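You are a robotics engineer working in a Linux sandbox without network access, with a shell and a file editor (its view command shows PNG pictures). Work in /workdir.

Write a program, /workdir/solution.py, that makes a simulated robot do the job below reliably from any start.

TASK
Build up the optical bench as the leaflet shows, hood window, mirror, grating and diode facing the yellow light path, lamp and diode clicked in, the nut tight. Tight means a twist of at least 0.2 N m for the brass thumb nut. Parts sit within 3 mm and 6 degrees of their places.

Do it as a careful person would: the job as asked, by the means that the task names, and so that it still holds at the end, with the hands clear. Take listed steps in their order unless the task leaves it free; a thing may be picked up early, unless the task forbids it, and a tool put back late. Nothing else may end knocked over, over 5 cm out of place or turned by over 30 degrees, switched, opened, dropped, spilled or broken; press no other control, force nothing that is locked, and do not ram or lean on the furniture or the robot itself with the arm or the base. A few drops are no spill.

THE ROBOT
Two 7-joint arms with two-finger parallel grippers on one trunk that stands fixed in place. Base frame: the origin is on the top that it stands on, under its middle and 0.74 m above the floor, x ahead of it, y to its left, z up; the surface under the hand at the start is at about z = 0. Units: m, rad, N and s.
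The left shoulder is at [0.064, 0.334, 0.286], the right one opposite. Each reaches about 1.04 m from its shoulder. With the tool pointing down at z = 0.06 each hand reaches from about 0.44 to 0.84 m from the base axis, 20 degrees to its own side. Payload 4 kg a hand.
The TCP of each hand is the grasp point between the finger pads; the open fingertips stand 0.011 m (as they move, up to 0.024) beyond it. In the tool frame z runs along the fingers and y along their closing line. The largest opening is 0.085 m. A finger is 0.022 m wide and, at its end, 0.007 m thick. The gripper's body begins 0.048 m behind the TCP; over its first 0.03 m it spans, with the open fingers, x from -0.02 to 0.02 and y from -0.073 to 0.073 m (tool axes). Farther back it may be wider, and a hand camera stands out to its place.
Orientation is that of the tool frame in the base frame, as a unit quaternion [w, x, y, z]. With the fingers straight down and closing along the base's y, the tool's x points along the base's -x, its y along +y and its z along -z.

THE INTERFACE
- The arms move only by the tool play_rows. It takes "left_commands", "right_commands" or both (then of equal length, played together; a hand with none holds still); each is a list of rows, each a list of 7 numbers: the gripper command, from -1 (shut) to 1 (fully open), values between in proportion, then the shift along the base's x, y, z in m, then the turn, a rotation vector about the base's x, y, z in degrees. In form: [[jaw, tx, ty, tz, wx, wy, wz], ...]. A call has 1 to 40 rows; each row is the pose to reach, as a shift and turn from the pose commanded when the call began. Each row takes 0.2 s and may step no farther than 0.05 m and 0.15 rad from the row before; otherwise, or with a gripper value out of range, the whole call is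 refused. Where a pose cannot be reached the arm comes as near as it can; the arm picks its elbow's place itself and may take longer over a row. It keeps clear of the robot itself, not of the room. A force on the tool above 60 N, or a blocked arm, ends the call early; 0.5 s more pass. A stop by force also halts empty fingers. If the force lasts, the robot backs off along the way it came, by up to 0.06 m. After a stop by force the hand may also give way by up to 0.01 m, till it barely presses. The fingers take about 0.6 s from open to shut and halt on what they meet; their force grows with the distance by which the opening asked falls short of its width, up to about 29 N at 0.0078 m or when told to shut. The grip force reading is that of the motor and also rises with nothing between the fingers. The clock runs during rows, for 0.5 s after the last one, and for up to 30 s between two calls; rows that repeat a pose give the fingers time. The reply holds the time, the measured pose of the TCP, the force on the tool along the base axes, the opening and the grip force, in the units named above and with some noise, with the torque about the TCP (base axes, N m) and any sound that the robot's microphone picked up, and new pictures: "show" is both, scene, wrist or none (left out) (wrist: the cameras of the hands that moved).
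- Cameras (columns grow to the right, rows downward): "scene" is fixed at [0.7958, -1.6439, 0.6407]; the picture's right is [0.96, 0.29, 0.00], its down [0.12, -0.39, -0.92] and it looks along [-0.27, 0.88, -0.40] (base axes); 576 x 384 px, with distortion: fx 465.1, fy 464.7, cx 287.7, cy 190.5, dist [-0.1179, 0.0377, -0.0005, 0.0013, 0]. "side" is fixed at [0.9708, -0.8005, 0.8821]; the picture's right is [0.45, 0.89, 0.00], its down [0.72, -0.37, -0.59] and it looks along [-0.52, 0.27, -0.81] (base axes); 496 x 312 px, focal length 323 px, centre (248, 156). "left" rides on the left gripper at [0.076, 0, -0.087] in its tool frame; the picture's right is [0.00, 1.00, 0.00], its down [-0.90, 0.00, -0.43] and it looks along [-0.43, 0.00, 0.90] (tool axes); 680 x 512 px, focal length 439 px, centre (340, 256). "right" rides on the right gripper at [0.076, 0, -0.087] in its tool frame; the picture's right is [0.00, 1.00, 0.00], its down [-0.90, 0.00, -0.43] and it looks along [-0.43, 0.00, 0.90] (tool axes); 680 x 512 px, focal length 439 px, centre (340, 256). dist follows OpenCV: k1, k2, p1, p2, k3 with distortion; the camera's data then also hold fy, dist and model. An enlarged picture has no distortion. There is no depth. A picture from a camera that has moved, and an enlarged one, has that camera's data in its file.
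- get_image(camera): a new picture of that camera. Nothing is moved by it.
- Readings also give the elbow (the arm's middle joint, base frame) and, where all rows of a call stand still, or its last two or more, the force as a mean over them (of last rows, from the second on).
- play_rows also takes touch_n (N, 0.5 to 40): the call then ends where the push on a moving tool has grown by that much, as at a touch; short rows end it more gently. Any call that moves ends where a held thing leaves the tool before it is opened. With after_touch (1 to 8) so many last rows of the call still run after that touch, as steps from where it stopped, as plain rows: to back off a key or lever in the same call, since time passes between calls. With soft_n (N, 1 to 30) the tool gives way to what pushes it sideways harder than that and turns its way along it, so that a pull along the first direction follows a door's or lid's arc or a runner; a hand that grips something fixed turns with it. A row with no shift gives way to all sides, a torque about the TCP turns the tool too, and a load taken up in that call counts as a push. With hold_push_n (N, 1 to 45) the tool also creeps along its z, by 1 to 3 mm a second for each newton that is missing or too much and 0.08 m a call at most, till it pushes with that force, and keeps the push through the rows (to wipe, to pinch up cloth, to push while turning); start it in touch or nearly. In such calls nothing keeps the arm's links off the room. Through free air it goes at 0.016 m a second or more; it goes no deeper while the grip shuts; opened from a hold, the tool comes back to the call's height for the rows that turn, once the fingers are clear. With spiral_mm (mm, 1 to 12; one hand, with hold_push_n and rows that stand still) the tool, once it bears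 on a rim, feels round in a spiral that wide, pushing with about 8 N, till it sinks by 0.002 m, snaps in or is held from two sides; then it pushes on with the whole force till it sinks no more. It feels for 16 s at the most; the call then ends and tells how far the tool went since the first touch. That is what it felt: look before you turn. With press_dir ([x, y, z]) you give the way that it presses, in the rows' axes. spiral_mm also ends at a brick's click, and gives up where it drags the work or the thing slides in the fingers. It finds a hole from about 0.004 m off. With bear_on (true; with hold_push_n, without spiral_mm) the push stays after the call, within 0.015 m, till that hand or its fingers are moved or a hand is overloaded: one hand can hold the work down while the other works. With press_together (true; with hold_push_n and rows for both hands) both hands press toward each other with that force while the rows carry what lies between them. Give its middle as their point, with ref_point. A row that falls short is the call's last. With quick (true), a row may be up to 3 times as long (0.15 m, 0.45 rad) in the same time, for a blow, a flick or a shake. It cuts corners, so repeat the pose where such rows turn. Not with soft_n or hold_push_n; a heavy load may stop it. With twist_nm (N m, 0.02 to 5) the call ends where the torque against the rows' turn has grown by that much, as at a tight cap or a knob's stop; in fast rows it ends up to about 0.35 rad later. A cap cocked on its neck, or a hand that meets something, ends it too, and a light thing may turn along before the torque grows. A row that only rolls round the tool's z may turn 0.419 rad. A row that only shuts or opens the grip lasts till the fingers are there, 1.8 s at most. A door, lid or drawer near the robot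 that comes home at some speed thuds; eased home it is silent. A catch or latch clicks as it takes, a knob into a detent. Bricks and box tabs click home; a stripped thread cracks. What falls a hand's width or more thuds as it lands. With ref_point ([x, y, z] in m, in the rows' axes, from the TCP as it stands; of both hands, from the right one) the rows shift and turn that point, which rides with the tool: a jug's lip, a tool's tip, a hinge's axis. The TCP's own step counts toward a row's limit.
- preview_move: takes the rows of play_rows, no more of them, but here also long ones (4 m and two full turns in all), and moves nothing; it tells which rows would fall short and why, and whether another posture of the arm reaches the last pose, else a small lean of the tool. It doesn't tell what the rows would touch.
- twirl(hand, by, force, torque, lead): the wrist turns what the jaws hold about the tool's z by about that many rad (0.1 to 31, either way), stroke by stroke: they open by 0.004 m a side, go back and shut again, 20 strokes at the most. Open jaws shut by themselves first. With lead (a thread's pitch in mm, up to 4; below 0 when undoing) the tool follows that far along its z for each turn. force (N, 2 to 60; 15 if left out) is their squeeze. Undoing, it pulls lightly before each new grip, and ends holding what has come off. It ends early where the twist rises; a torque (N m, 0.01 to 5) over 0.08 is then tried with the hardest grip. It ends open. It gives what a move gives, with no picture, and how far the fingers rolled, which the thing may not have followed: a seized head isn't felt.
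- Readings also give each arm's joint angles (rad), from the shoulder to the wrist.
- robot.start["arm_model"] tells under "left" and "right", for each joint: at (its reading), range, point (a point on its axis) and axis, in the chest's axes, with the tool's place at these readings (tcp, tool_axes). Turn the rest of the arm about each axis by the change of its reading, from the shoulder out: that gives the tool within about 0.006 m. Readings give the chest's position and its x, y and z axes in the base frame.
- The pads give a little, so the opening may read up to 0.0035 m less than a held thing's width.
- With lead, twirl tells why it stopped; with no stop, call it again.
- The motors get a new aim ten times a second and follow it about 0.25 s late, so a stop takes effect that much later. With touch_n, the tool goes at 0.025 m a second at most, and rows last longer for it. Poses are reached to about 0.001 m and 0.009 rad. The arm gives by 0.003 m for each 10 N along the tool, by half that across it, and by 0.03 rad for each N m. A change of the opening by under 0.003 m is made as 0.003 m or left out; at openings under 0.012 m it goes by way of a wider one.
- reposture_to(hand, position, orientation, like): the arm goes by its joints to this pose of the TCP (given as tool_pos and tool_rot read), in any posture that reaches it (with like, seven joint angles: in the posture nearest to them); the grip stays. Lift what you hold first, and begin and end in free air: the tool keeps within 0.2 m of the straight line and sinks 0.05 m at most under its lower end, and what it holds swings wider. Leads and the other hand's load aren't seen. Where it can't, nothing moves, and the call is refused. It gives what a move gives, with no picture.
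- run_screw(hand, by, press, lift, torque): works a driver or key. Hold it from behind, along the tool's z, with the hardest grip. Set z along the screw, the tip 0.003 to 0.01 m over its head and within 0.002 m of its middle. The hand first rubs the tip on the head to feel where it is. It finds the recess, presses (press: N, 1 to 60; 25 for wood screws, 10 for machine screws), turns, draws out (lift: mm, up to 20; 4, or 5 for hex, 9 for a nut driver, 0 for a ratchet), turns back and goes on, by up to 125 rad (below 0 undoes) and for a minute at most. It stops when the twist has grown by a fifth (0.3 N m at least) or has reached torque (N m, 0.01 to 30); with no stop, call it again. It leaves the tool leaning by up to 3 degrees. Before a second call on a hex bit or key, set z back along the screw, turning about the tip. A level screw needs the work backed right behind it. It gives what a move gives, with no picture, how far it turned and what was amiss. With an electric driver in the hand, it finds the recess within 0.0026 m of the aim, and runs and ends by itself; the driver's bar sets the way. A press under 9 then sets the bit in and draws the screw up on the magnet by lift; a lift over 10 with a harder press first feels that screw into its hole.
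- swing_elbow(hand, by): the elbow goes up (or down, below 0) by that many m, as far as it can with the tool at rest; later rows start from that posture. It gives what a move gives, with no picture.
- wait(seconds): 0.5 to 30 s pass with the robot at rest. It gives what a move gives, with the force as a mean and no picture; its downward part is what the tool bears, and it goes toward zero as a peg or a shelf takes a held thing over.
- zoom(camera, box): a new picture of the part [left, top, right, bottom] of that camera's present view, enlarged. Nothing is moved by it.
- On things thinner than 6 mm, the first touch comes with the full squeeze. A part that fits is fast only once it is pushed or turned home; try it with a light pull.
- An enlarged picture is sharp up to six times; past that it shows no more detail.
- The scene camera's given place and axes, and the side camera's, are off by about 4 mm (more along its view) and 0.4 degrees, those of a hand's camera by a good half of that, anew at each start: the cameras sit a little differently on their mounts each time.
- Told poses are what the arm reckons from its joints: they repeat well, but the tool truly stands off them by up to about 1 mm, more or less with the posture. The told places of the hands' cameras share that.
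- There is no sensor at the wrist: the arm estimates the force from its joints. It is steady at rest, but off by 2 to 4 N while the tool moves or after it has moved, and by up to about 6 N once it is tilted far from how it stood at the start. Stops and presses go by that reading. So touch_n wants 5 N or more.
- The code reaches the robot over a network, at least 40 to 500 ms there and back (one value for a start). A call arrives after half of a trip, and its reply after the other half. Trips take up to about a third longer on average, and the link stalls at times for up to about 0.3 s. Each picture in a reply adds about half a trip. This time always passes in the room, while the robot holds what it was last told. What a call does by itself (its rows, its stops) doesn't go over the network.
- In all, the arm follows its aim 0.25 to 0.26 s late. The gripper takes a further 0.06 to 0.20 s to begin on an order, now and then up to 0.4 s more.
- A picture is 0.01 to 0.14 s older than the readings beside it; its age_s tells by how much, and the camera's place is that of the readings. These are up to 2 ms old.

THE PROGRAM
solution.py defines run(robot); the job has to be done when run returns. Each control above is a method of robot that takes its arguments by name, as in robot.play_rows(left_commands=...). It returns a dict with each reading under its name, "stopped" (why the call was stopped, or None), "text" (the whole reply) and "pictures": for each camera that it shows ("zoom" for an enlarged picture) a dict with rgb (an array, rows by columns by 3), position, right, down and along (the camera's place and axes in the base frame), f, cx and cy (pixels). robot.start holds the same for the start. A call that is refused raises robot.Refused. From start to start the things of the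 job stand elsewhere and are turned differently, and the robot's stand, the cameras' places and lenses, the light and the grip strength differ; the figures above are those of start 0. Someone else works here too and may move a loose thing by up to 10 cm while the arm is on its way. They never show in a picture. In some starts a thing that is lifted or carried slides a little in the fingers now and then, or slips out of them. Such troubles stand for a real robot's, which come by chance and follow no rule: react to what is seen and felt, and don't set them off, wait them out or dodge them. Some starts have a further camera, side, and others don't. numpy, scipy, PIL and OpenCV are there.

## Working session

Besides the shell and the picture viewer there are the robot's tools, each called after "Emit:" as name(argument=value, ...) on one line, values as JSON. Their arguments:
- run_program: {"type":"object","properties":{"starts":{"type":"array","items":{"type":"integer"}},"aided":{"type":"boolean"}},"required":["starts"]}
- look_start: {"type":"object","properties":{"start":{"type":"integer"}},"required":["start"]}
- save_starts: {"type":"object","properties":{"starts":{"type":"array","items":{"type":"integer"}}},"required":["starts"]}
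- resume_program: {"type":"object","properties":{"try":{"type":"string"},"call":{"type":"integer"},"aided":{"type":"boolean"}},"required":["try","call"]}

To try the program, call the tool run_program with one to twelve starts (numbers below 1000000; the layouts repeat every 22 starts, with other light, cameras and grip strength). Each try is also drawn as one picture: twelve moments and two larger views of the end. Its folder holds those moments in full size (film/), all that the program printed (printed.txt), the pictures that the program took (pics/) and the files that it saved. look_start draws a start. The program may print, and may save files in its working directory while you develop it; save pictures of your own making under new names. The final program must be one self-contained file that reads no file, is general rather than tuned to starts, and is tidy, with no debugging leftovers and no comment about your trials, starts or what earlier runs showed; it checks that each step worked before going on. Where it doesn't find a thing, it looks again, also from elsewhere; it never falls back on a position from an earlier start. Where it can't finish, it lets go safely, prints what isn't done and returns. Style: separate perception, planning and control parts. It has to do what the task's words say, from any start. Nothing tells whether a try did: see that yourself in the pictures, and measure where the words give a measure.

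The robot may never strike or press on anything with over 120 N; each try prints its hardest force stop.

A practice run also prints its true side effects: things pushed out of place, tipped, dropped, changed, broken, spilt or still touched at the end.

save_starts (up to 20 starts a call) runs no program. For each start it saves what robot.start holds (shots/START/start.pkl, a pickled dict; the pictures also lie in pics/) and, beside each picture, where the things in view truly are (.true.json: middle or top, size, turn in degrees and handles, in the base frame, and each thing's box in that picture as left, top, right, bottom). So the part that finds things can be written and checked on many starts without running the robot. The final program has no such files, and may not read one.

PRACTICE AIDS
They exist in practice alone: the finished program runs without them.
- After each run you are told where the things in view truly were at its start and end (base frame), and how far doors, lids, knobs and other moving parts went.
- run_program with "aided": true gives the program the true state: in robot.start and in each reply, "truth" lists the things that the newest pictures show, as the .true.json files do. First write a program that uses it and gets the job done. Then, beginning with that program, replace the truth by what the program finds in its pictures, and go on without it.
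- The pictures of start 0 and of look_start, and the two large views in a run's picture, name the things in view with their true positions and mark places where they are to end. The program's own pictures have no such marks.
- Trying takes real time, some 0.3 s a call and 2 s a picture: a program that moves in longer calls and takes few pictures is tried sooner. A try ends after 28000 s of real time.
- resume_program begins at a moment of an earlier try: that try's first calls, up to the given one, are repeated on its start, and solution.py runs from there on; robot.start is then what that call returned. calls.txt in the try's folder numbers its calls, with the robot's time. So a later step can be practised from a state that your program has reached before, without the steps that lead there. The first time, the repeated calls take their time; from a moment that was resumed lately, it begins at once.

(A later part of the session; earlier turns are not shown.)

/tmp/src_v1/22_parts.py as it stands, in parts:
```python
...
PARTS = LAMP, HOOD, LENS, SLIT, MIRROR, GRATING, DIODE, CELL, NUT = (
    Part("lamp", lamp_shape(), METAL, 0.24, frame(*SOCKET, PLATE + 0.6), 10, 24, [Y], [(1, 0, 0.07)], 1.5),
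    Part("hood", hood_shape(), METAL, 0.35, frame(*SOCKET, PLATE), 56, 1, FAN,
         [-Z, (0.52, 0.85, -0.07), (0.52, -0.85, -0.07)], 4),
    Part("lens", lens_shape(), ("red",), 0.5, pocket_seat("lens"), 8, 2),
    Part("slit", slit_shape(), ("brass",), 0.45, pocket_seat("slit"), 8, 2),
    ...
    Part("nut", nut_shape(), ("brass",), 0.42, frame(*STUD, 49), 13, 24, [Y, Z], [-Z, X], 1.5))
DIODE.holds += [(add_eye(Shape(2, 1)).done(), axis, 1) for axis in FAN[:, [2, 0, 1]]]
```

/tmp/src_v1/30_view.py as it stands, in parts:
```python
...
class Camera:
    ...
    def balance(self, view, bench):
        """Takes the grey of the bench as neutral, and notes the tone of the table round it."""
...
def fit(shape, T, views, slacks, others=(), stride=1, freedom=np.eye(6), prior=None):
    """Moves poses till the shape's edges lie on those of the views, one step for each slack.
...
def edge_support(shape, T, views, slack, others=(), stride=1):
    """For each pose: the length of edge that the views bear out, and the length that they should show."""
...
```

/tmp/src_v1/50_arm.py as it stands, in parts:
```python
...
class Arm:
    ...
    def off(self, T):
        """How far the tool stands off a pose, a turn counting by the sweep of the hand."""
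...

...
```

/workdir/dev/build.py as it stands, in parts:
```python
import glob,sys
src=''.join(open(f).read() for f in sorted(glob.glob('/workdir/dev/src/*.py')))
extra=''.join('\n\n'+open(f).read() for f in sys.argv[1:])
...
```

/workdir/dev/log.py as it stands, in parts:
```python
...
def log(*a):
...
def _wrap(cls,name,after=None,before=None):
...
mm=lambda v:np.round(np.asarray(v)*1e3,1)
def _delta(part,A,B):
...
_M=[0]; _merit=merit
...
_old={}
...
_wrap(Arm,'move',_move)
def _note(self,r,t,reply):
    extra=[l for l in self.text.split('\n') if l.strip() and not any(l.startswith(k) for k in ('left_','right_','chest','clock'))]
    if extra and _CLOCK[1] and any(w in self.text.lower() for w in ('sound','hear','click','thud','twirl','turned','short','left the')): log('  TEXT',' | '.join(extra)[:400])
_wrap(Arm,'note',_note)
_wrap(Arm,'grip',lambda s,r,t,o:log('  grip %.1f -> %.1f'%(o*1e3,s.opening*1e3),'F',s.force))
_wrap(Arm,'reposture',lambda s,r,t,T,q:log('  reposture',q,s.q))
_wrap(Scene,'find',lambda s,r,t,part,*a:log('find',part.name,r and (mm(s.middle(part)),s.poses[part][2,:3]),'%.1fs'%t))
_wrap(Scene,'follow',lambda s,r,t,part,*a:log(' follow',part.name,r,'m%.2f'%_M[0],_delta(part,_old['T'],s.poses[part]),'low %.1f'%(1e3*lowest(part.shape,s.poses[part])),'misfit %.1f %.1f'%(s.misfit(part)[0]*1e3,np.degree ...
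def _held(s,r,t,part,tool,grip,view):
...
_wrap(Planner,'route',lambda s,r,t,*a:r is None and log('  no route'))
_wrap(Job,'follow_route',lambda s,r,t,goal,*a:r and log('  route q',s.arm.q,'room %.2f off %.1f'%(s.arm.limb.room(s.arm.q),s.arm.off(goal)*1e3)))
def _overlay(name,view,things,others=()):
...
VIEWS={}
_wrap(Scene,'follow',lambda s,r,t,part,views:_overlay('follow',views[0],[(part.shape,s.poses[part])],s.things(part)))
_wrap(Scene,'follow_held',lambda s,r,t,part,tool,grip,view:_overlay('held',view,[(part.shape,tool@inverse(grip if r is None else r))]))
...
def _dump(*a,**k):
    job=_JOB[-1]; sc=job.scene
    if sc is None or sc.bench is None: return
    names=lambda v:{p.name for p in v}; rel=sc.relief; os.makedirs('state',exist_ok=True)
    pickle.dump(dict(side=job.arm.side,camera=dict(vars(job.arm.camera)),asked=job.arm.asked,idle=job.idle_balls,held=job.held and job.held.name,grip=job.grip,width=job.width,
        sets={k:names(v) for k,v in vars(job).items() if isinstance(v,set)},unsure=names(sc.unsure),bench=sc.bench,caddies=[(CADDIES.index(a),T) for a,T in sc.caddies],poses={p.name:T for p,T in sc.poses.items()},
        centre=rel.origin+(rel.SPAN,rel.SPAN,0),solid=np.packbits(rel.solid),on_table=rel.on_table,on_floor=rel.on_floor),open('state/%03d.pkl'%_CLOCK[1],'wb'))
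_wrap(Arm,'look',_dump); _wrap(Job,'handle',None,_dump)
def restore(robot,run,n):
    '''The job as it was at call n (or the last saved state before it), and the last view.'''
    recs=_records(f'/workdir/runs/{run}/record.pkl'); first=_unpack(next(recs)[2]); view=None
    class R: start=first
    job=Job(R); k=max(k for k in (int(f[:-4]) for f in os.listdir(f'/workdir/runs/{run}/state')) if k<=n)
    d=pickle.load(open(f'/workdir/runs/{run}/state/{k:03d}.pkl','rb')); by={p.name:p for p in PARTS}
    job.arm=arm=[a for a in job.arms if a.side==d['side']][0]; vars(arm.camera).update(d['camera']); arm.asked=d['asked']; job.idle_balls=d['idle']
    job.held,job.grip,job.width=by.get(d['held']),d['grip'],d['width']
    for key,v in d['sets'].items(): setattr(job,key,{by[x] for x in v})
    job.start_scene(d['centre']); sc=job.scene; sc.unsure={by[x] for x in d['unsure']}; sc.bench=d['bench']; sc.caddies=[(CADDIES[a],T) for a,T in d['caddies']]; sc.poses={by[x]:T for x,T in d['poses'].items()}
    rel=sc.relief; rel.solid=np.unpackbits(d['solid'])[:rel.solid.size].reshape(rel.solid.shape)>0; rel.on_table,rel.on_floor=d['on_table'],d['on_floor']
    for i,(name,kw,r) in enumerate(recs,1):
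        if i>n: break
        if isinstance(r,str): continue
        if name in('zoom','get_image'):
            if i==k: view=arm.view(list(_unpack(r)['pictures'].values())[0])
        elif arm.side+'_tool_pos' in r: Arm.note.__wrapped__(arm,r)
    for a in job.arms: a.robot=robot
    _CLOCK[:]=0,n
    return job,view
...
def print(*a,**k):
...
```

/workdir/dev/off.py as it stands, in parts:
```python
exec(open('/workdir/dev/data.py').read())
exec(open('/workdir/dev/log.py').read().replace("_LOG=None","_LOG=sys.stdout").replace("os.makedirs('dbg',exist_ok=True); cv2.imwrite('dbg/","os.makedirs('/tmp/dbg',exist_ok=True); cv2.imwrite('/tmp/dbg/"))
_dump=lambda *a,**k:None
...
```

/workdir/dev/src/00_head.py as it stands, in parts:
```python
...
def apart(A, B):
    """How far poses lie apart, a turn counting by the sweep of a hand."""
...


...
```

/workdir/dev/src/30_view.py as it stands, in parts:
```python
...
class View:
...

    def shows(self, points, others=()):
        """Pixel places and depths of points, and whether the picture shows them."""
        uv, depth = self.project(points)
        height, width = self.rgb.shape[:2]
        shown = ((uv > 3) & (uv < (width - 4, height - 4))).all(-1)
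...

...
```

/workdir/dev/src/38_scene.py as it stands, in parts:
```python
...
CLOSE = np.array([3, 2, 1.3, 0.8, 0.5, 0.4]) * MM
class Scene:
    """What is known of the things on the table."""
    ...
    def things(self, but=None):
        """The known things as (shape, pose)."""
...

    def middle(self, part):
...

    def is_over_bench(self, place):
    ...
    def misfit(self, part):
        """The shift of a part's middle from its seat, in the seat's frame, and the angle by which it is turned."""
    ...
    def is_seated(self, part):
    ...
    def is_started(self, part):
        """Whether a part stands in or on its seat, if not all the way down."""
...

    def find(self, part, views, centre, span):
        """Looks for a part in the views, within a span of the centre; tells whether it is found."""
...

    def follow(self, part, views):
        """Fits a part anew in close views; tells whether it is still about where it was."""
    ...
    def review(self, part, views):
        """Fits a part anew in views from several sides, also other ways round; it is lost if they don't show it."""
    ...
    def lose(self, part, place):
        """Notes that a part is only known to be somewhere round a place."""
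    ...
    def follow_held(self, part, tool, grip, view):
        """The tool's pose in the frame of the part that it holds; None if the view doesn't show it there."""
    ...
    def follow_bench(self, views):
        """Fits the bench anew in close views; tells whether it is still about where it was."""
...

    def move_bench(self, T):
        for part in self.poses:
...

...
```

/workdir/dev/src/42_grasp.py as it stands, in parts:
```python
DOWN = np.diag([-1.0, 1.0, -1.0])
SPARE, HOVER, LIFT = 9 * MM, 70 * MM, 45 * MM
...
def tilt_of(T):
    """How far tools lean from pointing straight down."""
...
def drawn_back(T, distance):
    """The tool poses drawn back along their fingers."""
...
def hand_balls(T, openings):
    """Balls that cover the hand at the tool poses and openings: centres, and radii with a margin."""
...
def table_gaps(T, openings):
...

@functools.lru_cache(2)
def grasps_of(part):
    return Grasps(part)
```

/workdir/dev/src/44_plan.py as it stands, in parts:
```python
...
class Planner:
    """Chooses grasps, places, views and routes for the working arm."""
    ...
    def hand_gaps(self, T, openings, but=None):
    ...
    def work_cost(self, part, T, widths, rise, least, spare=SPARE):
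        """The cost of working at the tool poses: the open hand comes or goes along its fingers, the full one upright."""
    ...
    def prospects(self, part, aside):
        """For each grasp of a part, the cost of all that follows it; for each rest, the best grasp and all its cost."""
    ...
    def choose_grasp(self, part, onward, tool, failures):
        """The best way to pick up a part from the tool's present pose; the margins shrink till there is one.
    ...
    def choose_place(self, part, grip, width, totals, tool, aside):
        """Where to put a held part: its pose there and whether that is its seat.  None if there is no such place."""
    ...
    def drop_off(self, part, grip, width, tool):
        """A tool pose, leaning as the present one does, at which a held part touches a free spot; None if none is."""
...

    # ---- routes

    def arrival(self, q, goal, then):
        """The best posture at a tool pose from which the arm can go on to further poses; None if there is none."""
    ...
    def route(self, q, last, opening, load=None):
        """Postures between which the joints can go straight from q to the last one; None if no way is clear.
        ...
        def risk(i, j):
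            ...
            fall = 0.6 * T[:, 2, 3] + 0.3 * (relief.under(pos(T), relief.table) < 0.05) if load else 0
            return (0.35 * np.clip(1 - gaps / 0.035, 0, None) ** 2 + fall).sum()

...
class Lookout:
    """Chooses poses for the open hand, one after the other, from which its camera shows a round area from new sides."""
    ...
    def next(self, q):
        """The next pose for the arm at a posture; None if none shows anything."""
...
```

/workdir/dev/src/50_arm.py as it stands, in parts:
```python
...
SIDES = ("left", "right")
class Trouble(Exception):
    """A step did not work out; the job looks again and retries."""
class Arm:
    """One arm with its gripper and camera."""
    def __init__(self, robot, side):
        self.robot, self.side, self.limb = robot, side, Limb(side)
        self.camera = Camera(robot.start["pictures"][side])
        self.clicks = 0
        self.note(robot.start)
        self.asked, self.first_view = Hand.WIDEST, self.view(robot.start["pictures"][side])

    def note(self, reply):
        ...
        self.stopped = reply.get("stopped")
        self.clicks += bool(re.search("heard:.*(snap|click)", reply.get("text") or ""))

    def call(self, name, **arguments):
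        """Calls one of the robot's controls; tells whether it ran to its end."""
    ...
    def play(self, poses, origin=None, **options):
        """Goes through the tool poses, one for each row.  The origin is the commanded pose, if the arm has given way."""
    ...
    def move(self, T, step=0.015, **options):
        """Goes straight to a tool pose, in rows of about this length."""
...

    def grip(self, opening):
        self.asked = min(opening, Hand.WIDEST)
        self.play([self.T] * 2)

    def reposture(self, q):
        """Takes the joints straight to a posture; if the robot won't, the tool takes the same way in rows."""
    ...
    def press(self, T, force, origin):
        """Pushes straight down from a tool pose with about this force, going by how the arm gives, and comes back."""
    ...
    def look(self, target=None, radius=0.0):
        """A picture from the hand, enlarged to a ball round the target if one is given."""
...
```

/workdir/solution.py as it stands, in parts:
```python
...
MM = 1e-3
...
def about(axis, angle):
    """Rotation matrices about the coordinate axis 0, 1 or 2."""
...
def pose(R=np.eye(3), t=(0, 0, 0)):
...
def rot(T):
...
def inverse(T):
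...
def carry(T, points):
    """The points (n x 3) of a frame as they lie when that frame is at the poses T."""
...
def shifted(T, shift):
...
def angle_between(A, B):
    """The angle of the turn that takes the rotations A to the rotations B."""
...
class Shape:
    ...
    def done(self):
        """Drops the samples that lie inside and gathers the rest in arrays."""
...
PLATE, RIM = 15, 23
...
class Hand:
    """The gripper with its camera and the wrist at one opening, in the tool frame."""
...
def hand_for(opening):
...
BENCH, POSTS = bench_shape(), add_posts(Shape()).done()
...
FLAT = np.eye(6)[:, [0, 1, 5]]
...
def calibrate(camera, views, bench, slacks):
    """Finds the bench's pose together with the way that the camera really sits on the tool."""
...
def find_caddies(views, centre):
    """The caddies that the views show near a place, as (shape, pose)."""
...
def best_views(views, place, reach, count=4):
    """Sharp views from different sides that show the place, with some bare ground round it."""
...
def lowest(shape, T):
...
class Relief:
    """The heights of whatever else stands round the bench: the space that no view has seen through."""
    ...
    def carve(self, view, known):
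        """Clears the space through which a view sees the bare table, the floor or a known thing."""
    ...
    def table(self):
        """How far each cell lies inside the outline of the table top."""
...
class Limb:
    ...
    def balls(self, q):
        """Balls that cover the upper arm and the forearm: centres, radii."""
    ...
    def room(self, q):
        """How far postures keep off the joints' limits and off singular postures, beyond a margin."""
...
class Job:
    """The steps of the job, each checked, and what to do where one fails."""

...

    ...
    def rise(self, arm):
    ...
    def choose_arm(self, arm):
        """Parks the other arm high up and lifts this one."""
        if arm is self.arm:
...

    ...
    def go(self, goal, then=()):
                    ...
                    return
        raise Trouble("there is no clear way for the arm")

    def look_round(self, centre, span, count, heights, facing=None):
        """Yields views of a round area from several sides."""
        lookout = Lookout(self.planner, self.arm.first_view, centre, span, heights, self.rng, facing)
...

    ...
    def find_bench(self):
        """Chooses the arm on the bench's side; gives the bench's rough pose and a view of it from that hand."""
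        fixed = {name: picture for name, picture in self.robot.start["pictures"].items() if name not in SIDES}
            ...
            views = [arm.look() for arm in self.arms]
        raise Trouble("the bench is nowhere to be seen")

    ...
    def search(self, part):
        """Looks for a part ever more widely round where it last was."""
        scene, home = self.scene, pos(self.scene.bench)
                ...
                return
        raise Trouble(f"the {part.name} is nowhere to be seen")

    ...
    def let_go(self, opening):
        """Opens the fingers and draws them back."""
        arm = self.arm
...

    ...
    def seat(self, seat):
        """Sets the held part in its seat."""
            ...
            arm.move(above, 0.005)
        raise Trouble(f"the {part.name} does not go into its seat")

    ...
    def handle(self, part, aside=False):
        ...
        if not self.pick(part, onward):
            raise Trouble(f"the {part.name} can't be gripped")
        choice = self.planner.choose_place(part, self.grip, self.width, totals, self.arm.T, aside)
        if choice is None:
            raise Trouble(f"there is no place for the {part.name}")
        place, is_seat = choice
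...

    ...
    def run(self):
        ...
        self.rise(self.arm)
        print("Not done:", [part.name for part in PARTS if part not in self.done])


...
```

```bash
cd /workdir; cat > dev/src/60_job.py <<'EOF'


class Explorer:
    """Takes the working arm about the table and looks at things with its camera."""

    HIGH = 0.36
    SEARCH_ORDER = (LENS, MIRROR, GRATING, DIODE, SLIT, NUT, HOOD, CELL, LAMP)

    def __init__(self, robot):
        self.robot, self.arms = robot, [Arm(robot, side) for side in SIDES]
        self.arm = self.scene = self.planner = self.idle_balls = None
        self.held, self.grip, self.width = None, None, 0.0
        self.rng = np.random.default_rng(0)

    # ---- getting about

    def choose_arm(self, arm):
        """Parks the other arm high up and lifts this one."""
        if arm is self.arm:
            return
        self.arm, (idle,) = arm, (other for other in self.arms if other is not arm)
        idle.rise(self.HIGH)
        way = (pos(idle.T) - idle.limb.shoulder) * idle.limb.mirror
        with contextlib.suppress(Trouble):
            idle.reposture(np.array([np.arctan2(way[1], way[0]), -0.1, 0, 1.05, 0, 1.75, np.clip(idle.q[6], -2.8, 2.8)]))
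        (links, girths), (centres, radii) = idle.limb.balls(idle.q), hand_balls(idle.T, Hand.WIDEST)
        self.idle_balls = np.vstack([links, centres[radii > 0.015]]), np.append(girths, radii[radii > 0.015])
        arm.rise(self.HIGH)

    def start_scene(self, centre):
        self.scene = Scene(centre)
        self.planner = Planner(self.scene, self.arm.limb, self.idle_balls)

    def open_to(self, opening):
        """Sets the empty fingers, higher up if they have no room here."""
        arm, change = self.arm, abs(opening - self.arm.asked)
        if self.held or change < MM:
            return
        if self.planner.hand_gaps(arm.T, opening) < 4 * MM:
            arm.rise(min(arm.T[2, 3] + 0.05, self.HIGH))
        if change < 3.5 * MM:
            arm.grip(opening + 7 * MM)
        arm.grip(opening)

    def follow_route(self, goal, then=(), opening=Hand.WIDEST):
        """Takes the tool to a pose from which it can go on to further ones; tells whether there is a clear way."""
        arm = self.arm
        last = self.planner.arrival(arm.q, goal, then)
        if last is None:
            return False
        self.open_to(opening)
        stops = self.planner.route(arm.q, last, max(arm.opening, arm.asked), self.held and (self.held, self.grip))
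        for q in stops or ():
            arm.reposture(q)
        return stops is not None

    def go(self, goal, then=(), opening=Hand.WIDEST):
        """Follows a route, from higher up if none leads on from here."""
        for height in (0, 0.15, 0.3):
            self.arm.rise(height)
            if self.follow_route(goal, then, opening):
                return
        raise Trouble("there is no clear way for the arm")

    # ---- looking

    @property
    def load(self):
        """The pose of the held part."""
        return self.arm.T @ inverse(self.grip)

    def look_at(self, part, radius=None):
        return self.arm.look(self.scene.middle(part), radius or part.shape.reach + 0.012)

    def look_round(self, centre, span, count, heights, facing=None):
        """Yields views of a round area from several sides."""
        lookout = Lookout(self.planner, self.arm.first_view, centre, span, heights, self.rng, facing)
        for _ in range(3 * count):
            T = lookout.next(self.arm.q) if count else None
            if T is None:
                return
            if self.follow_route(T):
                view, count = self.arm.look(centre, 1.2 * span), count - 1
                if self.held:
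                    view.mask(self.held.shape, self.load)
                lookout.note(view)
                yield view

    def find_bench(self):
        """Chooses the arm on the bench's side; gives the bench's rough pose and a view of it from that hand."""
        fixed = {name: picture for name, picture in self.robot.start["pictures"].items() if name not in SIDES}
        views = [arm.first_view for arm in self.arms]
        for _ in range(3):
            hints = sorted(map(find_bench, views + list(map(fixed_view, fixed.values()))), key=lambda found: -found[0])
            for place in (pos(T) for share, T in hints if share > 0.08):
                self.choose_arm(self.arms[SIDES.index("left" if place[1] > 0 else "right")])
                self.start_scene(place)
                for view in self.look_round(place, 0.2, 3, (0.335, 0.36)):
                    share, bench = find_bench(view)
                    if share > 0.3:
                        return bench, view
            fixed = {name: self.robot.get_image(camera=name)["pictures"][name] for name in fixed}
            views = [arm.look() for arm in self.arms]
        raise Trouble("the bench is nowhere to be seen")

    def overview(self, centre):
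        return list(self.look_round(centre, 0.48, 10, (0.335, 0.345)))

    def survey(self):
        """Finds the bench, the camera's true place on the hand, and all that stands on the table."""
        bench, first = self.find_bench()
        self.arm.camera.balance(first, bench)
        self.start_scene(pos(bench))
        views = [first, *self.overview(pos(bench) + PLATE * MM * Z)]
        self.scene.bench = calibrate(self.arm.camera, views, bench, np.array([4, 4, 3, 3, 2, 2, 1, 1, 0.7, 0.5, 0.5, 0.4]) * MM)
        self.scene.renew(views, self.SEARCH_ORDER)

    def resurvey(self):
        """Finds everything anew after things have been moved."""
        views = self.overview(pos(self.scene.bench) + PLATE * MM * Z)
        if not self.scene.find_bench_again(views):
            raise Trouble("the bench is nowhere to be seen")
        self.scene.renew(views, [part for part in self.SEARCH_ORDER if part is not self.held])

    def search(self, part):
        """Looks for a part ever more widely round where it last was."""
        scene, centre = self.scene, self.scene.lost.pop(part, None)
        for span, count, heights in ((0.13, 3, (0.16, 0.28)), (0.26, 5, (0.25, 0.35))) if centre is not None else ():
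            views = list(self.look_round(centre, span, count, heights))
            if scene.has_changed(views):
                break
            scene.take_stock(views, [part], centre, span)
            if part in scene.poses:
                return
        self.resurvey()
        if part not in scene.poses:
            raise Trouble(f"the {part.name} is nowhere to be seen")

    def inspect(self, part, facing=None):
        """Looks closely at a part and its surroundings from several sides."""
        scene, centre = self.scene, self.scene.middle(part)
        views = list(self.look_round(centre, 0.07, 3, (0.12, 0.24), facing))
        if not views:
            return
        if scene.is_over_bench(centre):
            scene.follow_bench(views)
        scene.review(part, views)
        scene.carve(views)
        if part not in scene.poses:
            raise Trouble(f"the {part.name} is not where it should be")


class Job(Explorer):
    """The steps of the job, each checked, and what to do where one fails."""

    ATTEMPTS = 14
    CLICKING = (LAMP, DIODE)

    def __init__(self, robot):
        super().__init__(robot)
        self.done, self.fast, self.failures = set(), set(), []

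    # ---- taking up and letting go

    def is_gripping(self):
        return not self.arm.has_dropped and -4.5 * MM < self.arm.opening - self.width < 2.5 * MM

    def check_held(self, radius=None):
        """Looks how the part sits between the fingers; gives the view."""
        part = self.held
        if not self.is_gripping():
            raise Trouble(f"the {part.name} has left the hand")
        view = self.arm.look(pos(self.load) if radius else carry(self.load, part.shape.middle[None])[0],
                             radius or part.shape.reach + 0.01)
        grip = self.scene.follow_held(part, self.arm.T, self.grip, view)
        if grip is None:
            raise Trouble(f"the {part.name} is not in the hand as it should be")
        self.grip = grip
        view.mask(part.shape, self.load)
        return view

    def reach_for(self, part, onward):
        """Brings the open hand before a part and looks at it there; gives the way to grip it, or None if there is none."""
        arm, scene, is_seen, is_inspected = self.arm, self.scene, False, False
        for _ in range(6):
            pick = self.planner.choose_grasp(part, onward, arm.T, self.failures)
            if not is_inspected and (pick is None or pick.cost > onward.min() + 7):
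                self.inspect(part)
                is_seen, is_inspected = False, True
                continue
            if pick is None:
                return None
            hover = drawn_back(pick.tool, HOVER)
            if is_seen and apart(arm.T, hover) < 0.03:
                self.open_to(pick.width + pick.spare)
                return pick
            try:
                self.go(hover, [pick.tool, shifted(pick.tool, LIFT * Z)], pick.width + pick.spare)
            except Trouble:
                self.failures.append(pick.tool)
                raise
            view = self.look_at(part)
            is_seen = scene.follow(part, [view])
            if not is_seen:
                self.failures.append(pick.tool)
                scene.lose(part, scene.middle(part))
                raise Trouble(f"the {part.name} is not where it was")
            scene.carve([view])
        raise Trouble(f"no grip on the {part.name} bears a close look")

    def close_in(self, tool):
        """Takes the open fingers round a part, feeling their way; tells whether they got there."""
        arm = self.arm
        arm.move(drawn_back(tool, 0.8 * HOVER))
        if arm.move(drawn_back(tool, 0.02), 0.005, touch_n=10):
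            arm.move(tool, 0.002, touch_n=8)
        return apart(arm.T, tool) < 4 * MM

    def take(self, part, pick):
        """Closes the fingers on a part."""
        arm, scene = self.arm, self.scene
        self.failures.append(pick.tool)
        self.width = pick.width
        if self.close_in(pick.tool):
            arm.grip(0.0)
            if self.is_gripping():
                self.held, self.grip = part, pick.grip
                del scene.poses[part]
                return
        self.let_go(pick.width + pick.spare)
        self.inspect(part)
        raise Trouble(f"the fingers did not get hold of the {part.name}")

    def lift(self):
        """Lifts the gripped part; if it does not come along as it should, it is left where it was."""
        arm, part, start = self.arm, self.held, self.arm.T
        arm.move(shifted(start, LIFT * Z), 0.008)
        try:
            self.check_held()
        except Trouble:
            if self.is_gripping():
                arm.move(start, 0.003, touch_n=6)
                self.let_go(self.width + SPARE)
                self.scene.lose(part, pos(start))
            raise

    def let_go(self, opening):
        """Opens the fingers and draws them back."""
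        if self.held:
            self.scene.poses[self.held], self.held = self.load, None
        self.arm.grip(opening)
        self.arm.move(drawn_back(self.arm.T, HOVER), 0.01)

    def set_down(self, place):
        """Stands the held part on the table at a pose."""
        arm, part = self.arm, self.held
        goal = place @ self.grip
        self.go(shifted(goal, 0.025 * Z), [goal, drawn_back(goal, HOVER)])
        self.check_held()
        goal = place @ self.grip
        arm.move(shifted(goal, 0.012 * Z))
        arm.move(shifted(goal, -0.5 * MM * Z), 1.5 * MM, touch_n=6)
        self.let_go(self.width + SPARE)
        if part in self.scene.unsure:
            self.scene.unsure.discard(part)
            self.inspect(part, place[:3, 0])

    def free_hand(self):
        """Lets go safely of what the hand still holds after a trouble."""
        arm, part = self.arm, self.held
        if part is None:
            return
        if self.is_gripping():
            spot = self.planner.drop_off(part, self.grip, self.width, arm.T)
            with contextlib.suppress(Trouble):
                if spot is not None:
                    self.go(shifted(spot, 0.035 * Z), [spot, drawn_back(spot, HOVER)])
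        if self.is_gripping():
            arm.move(shifted(arm.T, -lowest(part.shape, self.load) * Z), 0.003, touch_n=6)
            self.let_go(self.width + SPARE)
        self.held = None
        self.scene.lose(part, pos(self.load))

    # ---- seating

    def aim(self, seat):
        """Brings the held part just over its seat, going by close views; gives the tool's pose for the seat."""
        arm, scene, part, is_surveyed = self.arm, self.scene, self.held, False
        for _ in range(4):
            goal = scene.bench @ seat @ self.grip
            if apart(arm.T, goal) > part.entry + 0.03:
                self.go(shifted(goal, (part.entry + 0.02) * Z), [goal, drawn_back(goal, HOVER)])
            if not scene.follow_bench([self.check_held(0.055)]) and not is_surveyed:
                self.resurvey()
                is_surveyed = True
                continue
            goal = scene.bench @ seat @ self.grip
            above = shifted(goal, (part.entry + 5 * MM) * Z)
            if apart(arm.T, above) < 3 * MM:
                break
            arm.move(above, 0.005, touch_n=10)
        return goal

    def insert(self, seat):
        """Lowers the held part into its seat, or as far as it goes freely; gives the tool's pose for the seat."""
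        arm, part = self.arm, self.held
        enough = 10 * MM if part is NUT else 4.5 * MM
        for attempt in range(4):
            goal = self.aim(seat)
            arm.move(shifted(goal, (part.entry + 3 * MM) * Z))
            arm.move(shifted(goal, (1.5 if part in self.CLICKING else -1) * MM * Z), 1.5 * MM, touch_n=8)
            if attempt and arm.T[2, 3] - goal[2, 3] > enough:
                arm.play([arm.T] * 3, hold_push_n=8, spiral_mm=3, press_dir=[0, 0, -1])
            if arm.T[2, 3] - goal[2, 3] < enough:
                return goal
            arm.move(shifted(goal, (part.entry + 5 * MM) * Z), 0.005)
        raise Trouble(f"the {part.name} does not go into its seat")

    def click_in(self, goal):
        """Presses the held part ever harder till it clicks."""
        arm, origin, clicks = self.arm, self.arm.T, self.arm.clicks
        home = shifted(origin, (goal[2, 3] - origin[2, 3]) * Z)
        for force in (12, 20, 30):
            arm.press(home, force, origin)
            origin = home
            if arm.clicks > clicks:
                self.done.add(self.held)
                self.fast.add(self.held)
                return

    def confirm(self, part):
        """Looks whether a part that has been let go is in its seat."""
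        scene, view = self.scene, self.look_at(part, 0.05)
        scene.follow_bench([view])
        is_placed = scene.is_started if part in (*self.CLICKING, NUT) else scene.is_seated
        if part in self.fast:
            scene.poses[part] = scene.bench @ part.seat
        elif part is HOOD:
            self.inspect(part, scene.bench[:3, 0])
        elif not (scene.follow(part, [view]) and is_placed(part)):
            self.inspect(part)
        if part not in self.fast and not is_placed(part):
            raise Trouble(f"the {part.name} does not sit right")
        if part not in (*self.CLICKING, NUT):
            self.done.add(part)

    def move_part(self, part, aside=False):
        """Takes a part up and puts it in its seat, or down again in a way that leads there; tells whether it can be gripped."""
        scene, aside = self.scene, aside or part in self.scene.unsure
        onward, totals = self.planner.prospects(part, aside)
        pick = self.reach_for(part, onward)
        if pick is None:
            return False
        self.take(part, pick)
        self.lift()
        choice = self.planner.choose_place(part, self.grip, self.width, totals, self.arm.T, aside)
        if choice is None:
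            raise Trouble(f"there is no place for the {part.name}")
        place, is_seat = choice
        if not is_seat:
            self.set_down(place)
            return True
        goal = self.insert(inverse(scene.bench) @ place)
        if part in self.CLICKING and is_firm(part, self.width):
            self.click_in(goal)
        self.let_go(self.width + SPARE)
        self.confirm(part)
        return True

    def make_room(self, part):
        """Moves the nearest loose part away from one that can't be gripped."""
        scene = self.scene
        gaps = {other: np.linalg.norm(scene.middle(other) - scene.middle(part)) - other.shape.reach - part.shape.reach
                for other in scene.poses if other is not part and other not in self.done}
        if not any(self.move_part(other, aside=True) for other in sorted(gaps, key=gaps.get) if gaps[other] < 0.05):
            raise Trouble(f"the {part.name} can't be gripped")

    def push_home(self, part):
        """Grips a part that stands loosely in its seat and presses it till it clicks."""
        grasps = grasps_of(part)
        pick = self.reach_for(part, 3 * tilt_of(grasps.T) ** 2 + 4 * ~is_firm(part, grasps.width))
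        if pick is None:
            raise Trouble(f"the {part.name} can't be gripped in its seat")
        self.take(part, pick)
        self.click_in(shifted(pick.tool, -2 * MM * Z))
        self.let_go(self.width + SPARE)
        self.confirm(part)

    # ---- the nut

    def twirl(self, **options):
        """Turns the nut between the fingers; tells whether it has met resistance."""
        return not self.arm.call("twirl", hand=self.arm.side, **options)

    def tighten(self):
        """Runs the nut down its stud and tightens it."""
        arm, scene = self.arm, self.scene
        self.fast.add(CELL)
        tool = self.planner.over_nut(arm.T)
        if tool is None:
            raise Trouble("the hand can't get over the nut")
        self.go(drawn_back(tool, HOVER), [tool], NUT_WIDTH + SPARE)
        view = self.look_at(NUT, 0.05)
        scene.follow_bench([view])
        if not (scene.follow(NUT, [view]) and scene.is_started(NUT)):
            self.inspect(NUT)
            raise Trouble("the nut is not on its stud")
        tool = self.planner.over_nut(arm.T)
        if not self.close_in(tool):
            self.let_go(NUT_WIDTH + SPARE)
            raise Trouble("the fingers did not get round the nut")
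        is_tight = (any(self.twirl(by=31, force=15, lead=NUT_LEAD) for _ in range(6))
                    and any(self.twirl(by=0.6, torque=torque) for torque in (0.35, 0.3, 0.27)))
        self.let_go(arm.opening)
        self.inspect(NUT)
        if not (is_tight and scene.is_seated(NUT)):
            raise Trouble("the nut is not tight yet")
        self.done.add(NUT)
        self.fast.add(NUT)

    # ---- the whole job

    def advance(self, part, attempt):
        """Takes the next step toward having a part in its seat."""
        if part not in self.scene.poses:
            self.search(part)
        elif part is NUT and self.scene.is_started(part):
            self.tighten()
        elif part in self.CLICKING and self.scene.is_started(part) and attempt % 5:
            self.push_home(part)
        elif not self.move_part(part):
            self.make_room(part)

    def complete(self, part):
        """Works on a part till it is in its seat; tells whether it is."""
        self.failures = []
        for attempt in range(self.ATTEMPTS):
            if part in self.done:
                break
            try:
                self.advance(part, attempt)
            except Trouble as trouble:
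                print(f"Trying again: {trouble}.")
                self.free_hand()
        return part in self.done

    def audit(self):
        """Looks the bench over; parts that have left their seats count as not done."""
        scene = self.scene
        views = list(self.look_round(pos(scene.bench) + 0.035 * Z, 0.11, 3, (0.16, 0.26)))
        scene.follow_bench(views)
        for part in PARTS:
            if part not in self.fast and not (scene.follow(part, views) and scene.is_seated(part)):
                with contextlib.suppress(Trouble):
                    self.inspect(part)
                if not scene.is_seated(part):
                    self.done.discard(part)

    def run(self):
        try:
            self.survey()
            for _ in range(3):
                if not all(self.complete(part) for part in PARTS):
                    break
                self.audit()
                if len(self.done) == len(PARTS):
                    break
        except Trouble as trouble:
            print(f"Giving up: {trouble}.")
        if self.arm:
            self.free_hand()
            self.arm.rise(self.HIGH)
        missing = [part.name for part in PARTS if part not in self.done]
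        print("Not done: " + ", ".join(missing) if missing else "The bench is built up.")


def run(robot):
    Job(robot).run()
EOF
python3 - <<'EOF'
import re
def sub(f,a,b,n=1):
    p='/workdir/dev/src/'+f; s=open(p).read(); assert s.count(a)>=1,(f,a); open(p,'w').write(s.replace(a,b,n))
sub('50_arm.py','        self.clicks = 0\n','        self.clicks, self.has_dropped = 0, False\n')
sub('50_arm.py','''reply.get("text") or ""))
''','''reply.get("text") or ""))
        self.has_dropped |= "left the tool" in (self.stopped or "")
''')
sub('50_arm.py','''    def grip(self, opening):
        self.asked = min(opening, Hand.WIDEST)
''','''    def rise(self, height):
        if height > self.T[2, 3] + 5 * MM:
            self.move(shifted(self.T, (height - self.T[2, 3]) * Z), 0.02)

    def grip(self, opening):
        self.asked, self.has_dropped = min(opening, Hand.WIDEST), False
''')
sub('30_view.py','''    def shows(self, points, others=()):''','''    def mask(self, shape, T):
        """Notes that a thing in the hand hides a part of the picture."""
        self.robot_parts.append((shape, T))
        vars(self).pop("past_hand", None)

    def shows(self, points, others=()):''')
sub('38_scene.py','''    def find(self, part, views, centre, span):''','''    def carve(self, views):
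        for view in views:
            self.relief.carve(view, self.things())

    def take_stock(self, views, parts, centre, span):
        """Looks for parts in the views, and clears the space that these see through."""
        self.carve(views)
        for part in parts:
            self.find(part, views, centre, span)
        self.carve(views)

    def renew(self, views, parts):
        """Maps the table anew from views of all of it.  Parts that are still where they were need no search."""
        centre = pos(self.bench) + PLATE * MM * Z
        self.relief, self.caddies = Relief(centre), find_caddies(views, centre)
        for part in list(self.poses):
            if not (self.is_started(part) or self.follow(part, best_views(views, self.middle(part), 0.04))):
                del self.poses[part]
        self.take_stock(views, [part for part in parts if part not in self.poses], centre, 0.52)

    def has_changed(self, views):
        """Whether the views show that the bench or a caddy is no longer where it was."""
        others = [(part.shape, T) for part, T in self.poses.items()]
        supports = (edge_support(shape, T[None], views, 1.2 * MM, others) for shape, T in [(BENCH, self.bench), *self.caddies])
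        return any(due > 0.5 and found < 0.2 * due for found, due in supports)

    def find(self, part, views, centre, span):''')
sub('38_scene.py','''    def move_bench(self, T):''','''    def find_bench_again(self, views):
        """Looks for the bench in views of the whole table; tells whether it is found."""
        close = best_views(views, pos(self.bench), 0.1)
        if close and self.follow_bench(close):
            return True
        share, bench = max(map(find_bench, views), key=lambda found: found[0], default=(0, None))
        if share > 0.2:
            self.move_bench(fit(BENCH, bench[None], views, CLOSE, freedom=FLAT)[0])
        return share > 0.2

    def move_bench(self, T):''')
sub('44_plan.py','''    # ---- routes
''','''    def over_nut(self, tool):
        """The best upright tool pose for turning the nut on its stud; None if there is none."""
        place = pos(self.scene.bench @ NUT.seat) + (self.scene.misfit(NUT)[0][2] + 4 * MM + hand_for(NUT_WIDTH).tip) * Z
        T = pose(about(2, np.arange(24) * np.pi / 12) @ DOWN, place)
        costs = self.work_cost(NUT, T, NUT_WIDTH, LIFT, -MM) + 0.3 * angle_between(rot(T), rot(tool))
        return T[costs.argmin()] if np.isfinite(costs.min()) else None

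    # ---- routes
''')
sub('44_plan.py','''            return (0.35 * np.clip(1 - gaps / 0.035, 0, None) ** 2 + fall).sum()''','''            return (0.35 * np.clip(1 - gaps / 0.035, 0, None) ** 2 + 0.15 * (table_gaps(T, opening) < 0.06) + fall).sum()''')
sub('42_grasp.py','''@functools.lru_cache(2)
def grasps_of''','''def is_firm(part, widths):
    """Whether grips of these widths bear a push; the diode turns in a grip round its eye."""
    return (np.abs(widths - 14 * MM) > 2 * MM) | (part is not DIODE)


@functools.lru_cache(2)
def grasps_of''')
sub('22_parts.py','''DIODE.holds +=''','''NUT_WIDTH, NUT_LEAD = 25.2 * MM, 1.1
DIODE.holds +=''')
EOF
python3 - <<'EOF'
p='/workdir/dev/log.py'; s=open(p).read()
def sub(a,b):
    global s
    assert a in s,a; s=s.replace(a,b)
sub("""def _note(self,r,t,reply):
""","""def _note(self,r,t,reply):
    self.text=reply.get('text') or ''; self.force=np.array(reply[self.side+'_contact_force']).round(1)
""")
sub("'twirl','turned','short','left the')","'rolled','turned','short','left the','spiral')")
sub("_wrap(Arm,'reposture',lambda s,r,t,T,q:log('  reposture',q,s.q))\n","_wrap(Arm,'press',lambda s,r,t,T,f,o:log('  press',f,'off',mm(pos(s.T)-pos(T)),'F',s.force,'clicks',s.clicks))\n")
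sub("""'misfit %.1f %.1f'%(s.misfit(part)[0]*1e3,np.degrees(s.misfit(part)[1])) if s.misfit(part)[0]<.02 else ''),lambda s,part,*a:_old.update(T=s.poses[part]))""",
"""_misfit(s,part)),lambda s,part,*a:_old.update(T=s.poses[part]))
_wrap(Scene,'review',lambda s,r,t,part,*a:log(' review',part.name,'m%.2f'%_M[0],*((_delta(part,_old['T'],s.poses[part]),_misfit(s,part)) if part in s.poses else ('LOST',))),lambda s,part,*a:_old.update(T=s.poses[part]))
def _misfit(s,part):
    d,a=s.misfit(part); return 'misfit %s %.1f'%(mm(d),np.degrees(a)) if np.linalg.norm(d)<.02 else ''
for _n in ('resurvey','search','inspect','tighten','push_home','make_room','audit','complete'): _wrap(Job,_n,None,lambda s,*a,_n=_n,**k:log('==',_n,*[x.name for x in a if isinstance(x,Part)],'t%.0f'%_CLOCK[0]))
_wrap(Planner,'arrival',lambda s,r,t,*a:r is None and log('  no arrival'))
_wrap(Scene,'has_changed',lambda s,r,t,*a:r and log('  CHANGED'))""")
sub("_wrap(Job,'follow_route',lambda s,r,t,goal,*a:r and log('  route q',s.arm.q,'room %.2f off %.1f'%(s.arm.limb.room(s.arm.q),s.arm.off(goal)*1e3)))",
    "_wrap(Job,'go',lambda s,r,t,goal,*a:log('  go q',s.arm.q,'room %.2f off %.1f t%.0f'%(s.arm.limb.room(s.arm.q),apart(s.arm.T,goal)*1e3,_CLOCK[0])))")
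sub("_wrap(Scene,'follow',lambda s,r,t,part,views:_overlay('follow',views[0],[(part.shape,s.poses[part])],s.things(part)))",
    """_wrap(Scene,'follow',lambda s,r,t,part,views:views and _overlay('follow_'+part.name,views[0],[(part.shape,s.poses[part])],s.things(part)))
_wrap(Scene,'review',lambda s,r,t,part,views:[_overlay('review%d'%k,v,[(part.shape,s.poses.get(part,_old['T']))],s.things(part)) for k,v in enumerate(views)])""")
sub("unsure=names(sc.unsure),","unsure=names(sc.unsure),lost={p.name:v for p,v in sc.lost.items()},failures=job.failures,")
sub("_wrap(Job,'handle',None,_dump)","_wrap(Job,'advance',None,_dump)")
sub("    rel=sc.relief; rel.solid=","    sc.lost={by[x]:v for x,v in d.get('lost',{}).items()}; job.failures=d.get('failures',[])\n    rel=sc.relief; rel.solid=")
open(p,'w').write(s)
EOF
python3 dev/build.py dev/log.py && python3 -m pyflakes solution.py 2>&1 | head; python3 -c "import solution"; nproc; free -g
```

```text
python3.13: No module named pyflakes
2
               total        used        free      shared  buff/cache   available
Mem:               3           0           3           0           0           3
Swap:              0           0           0
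```

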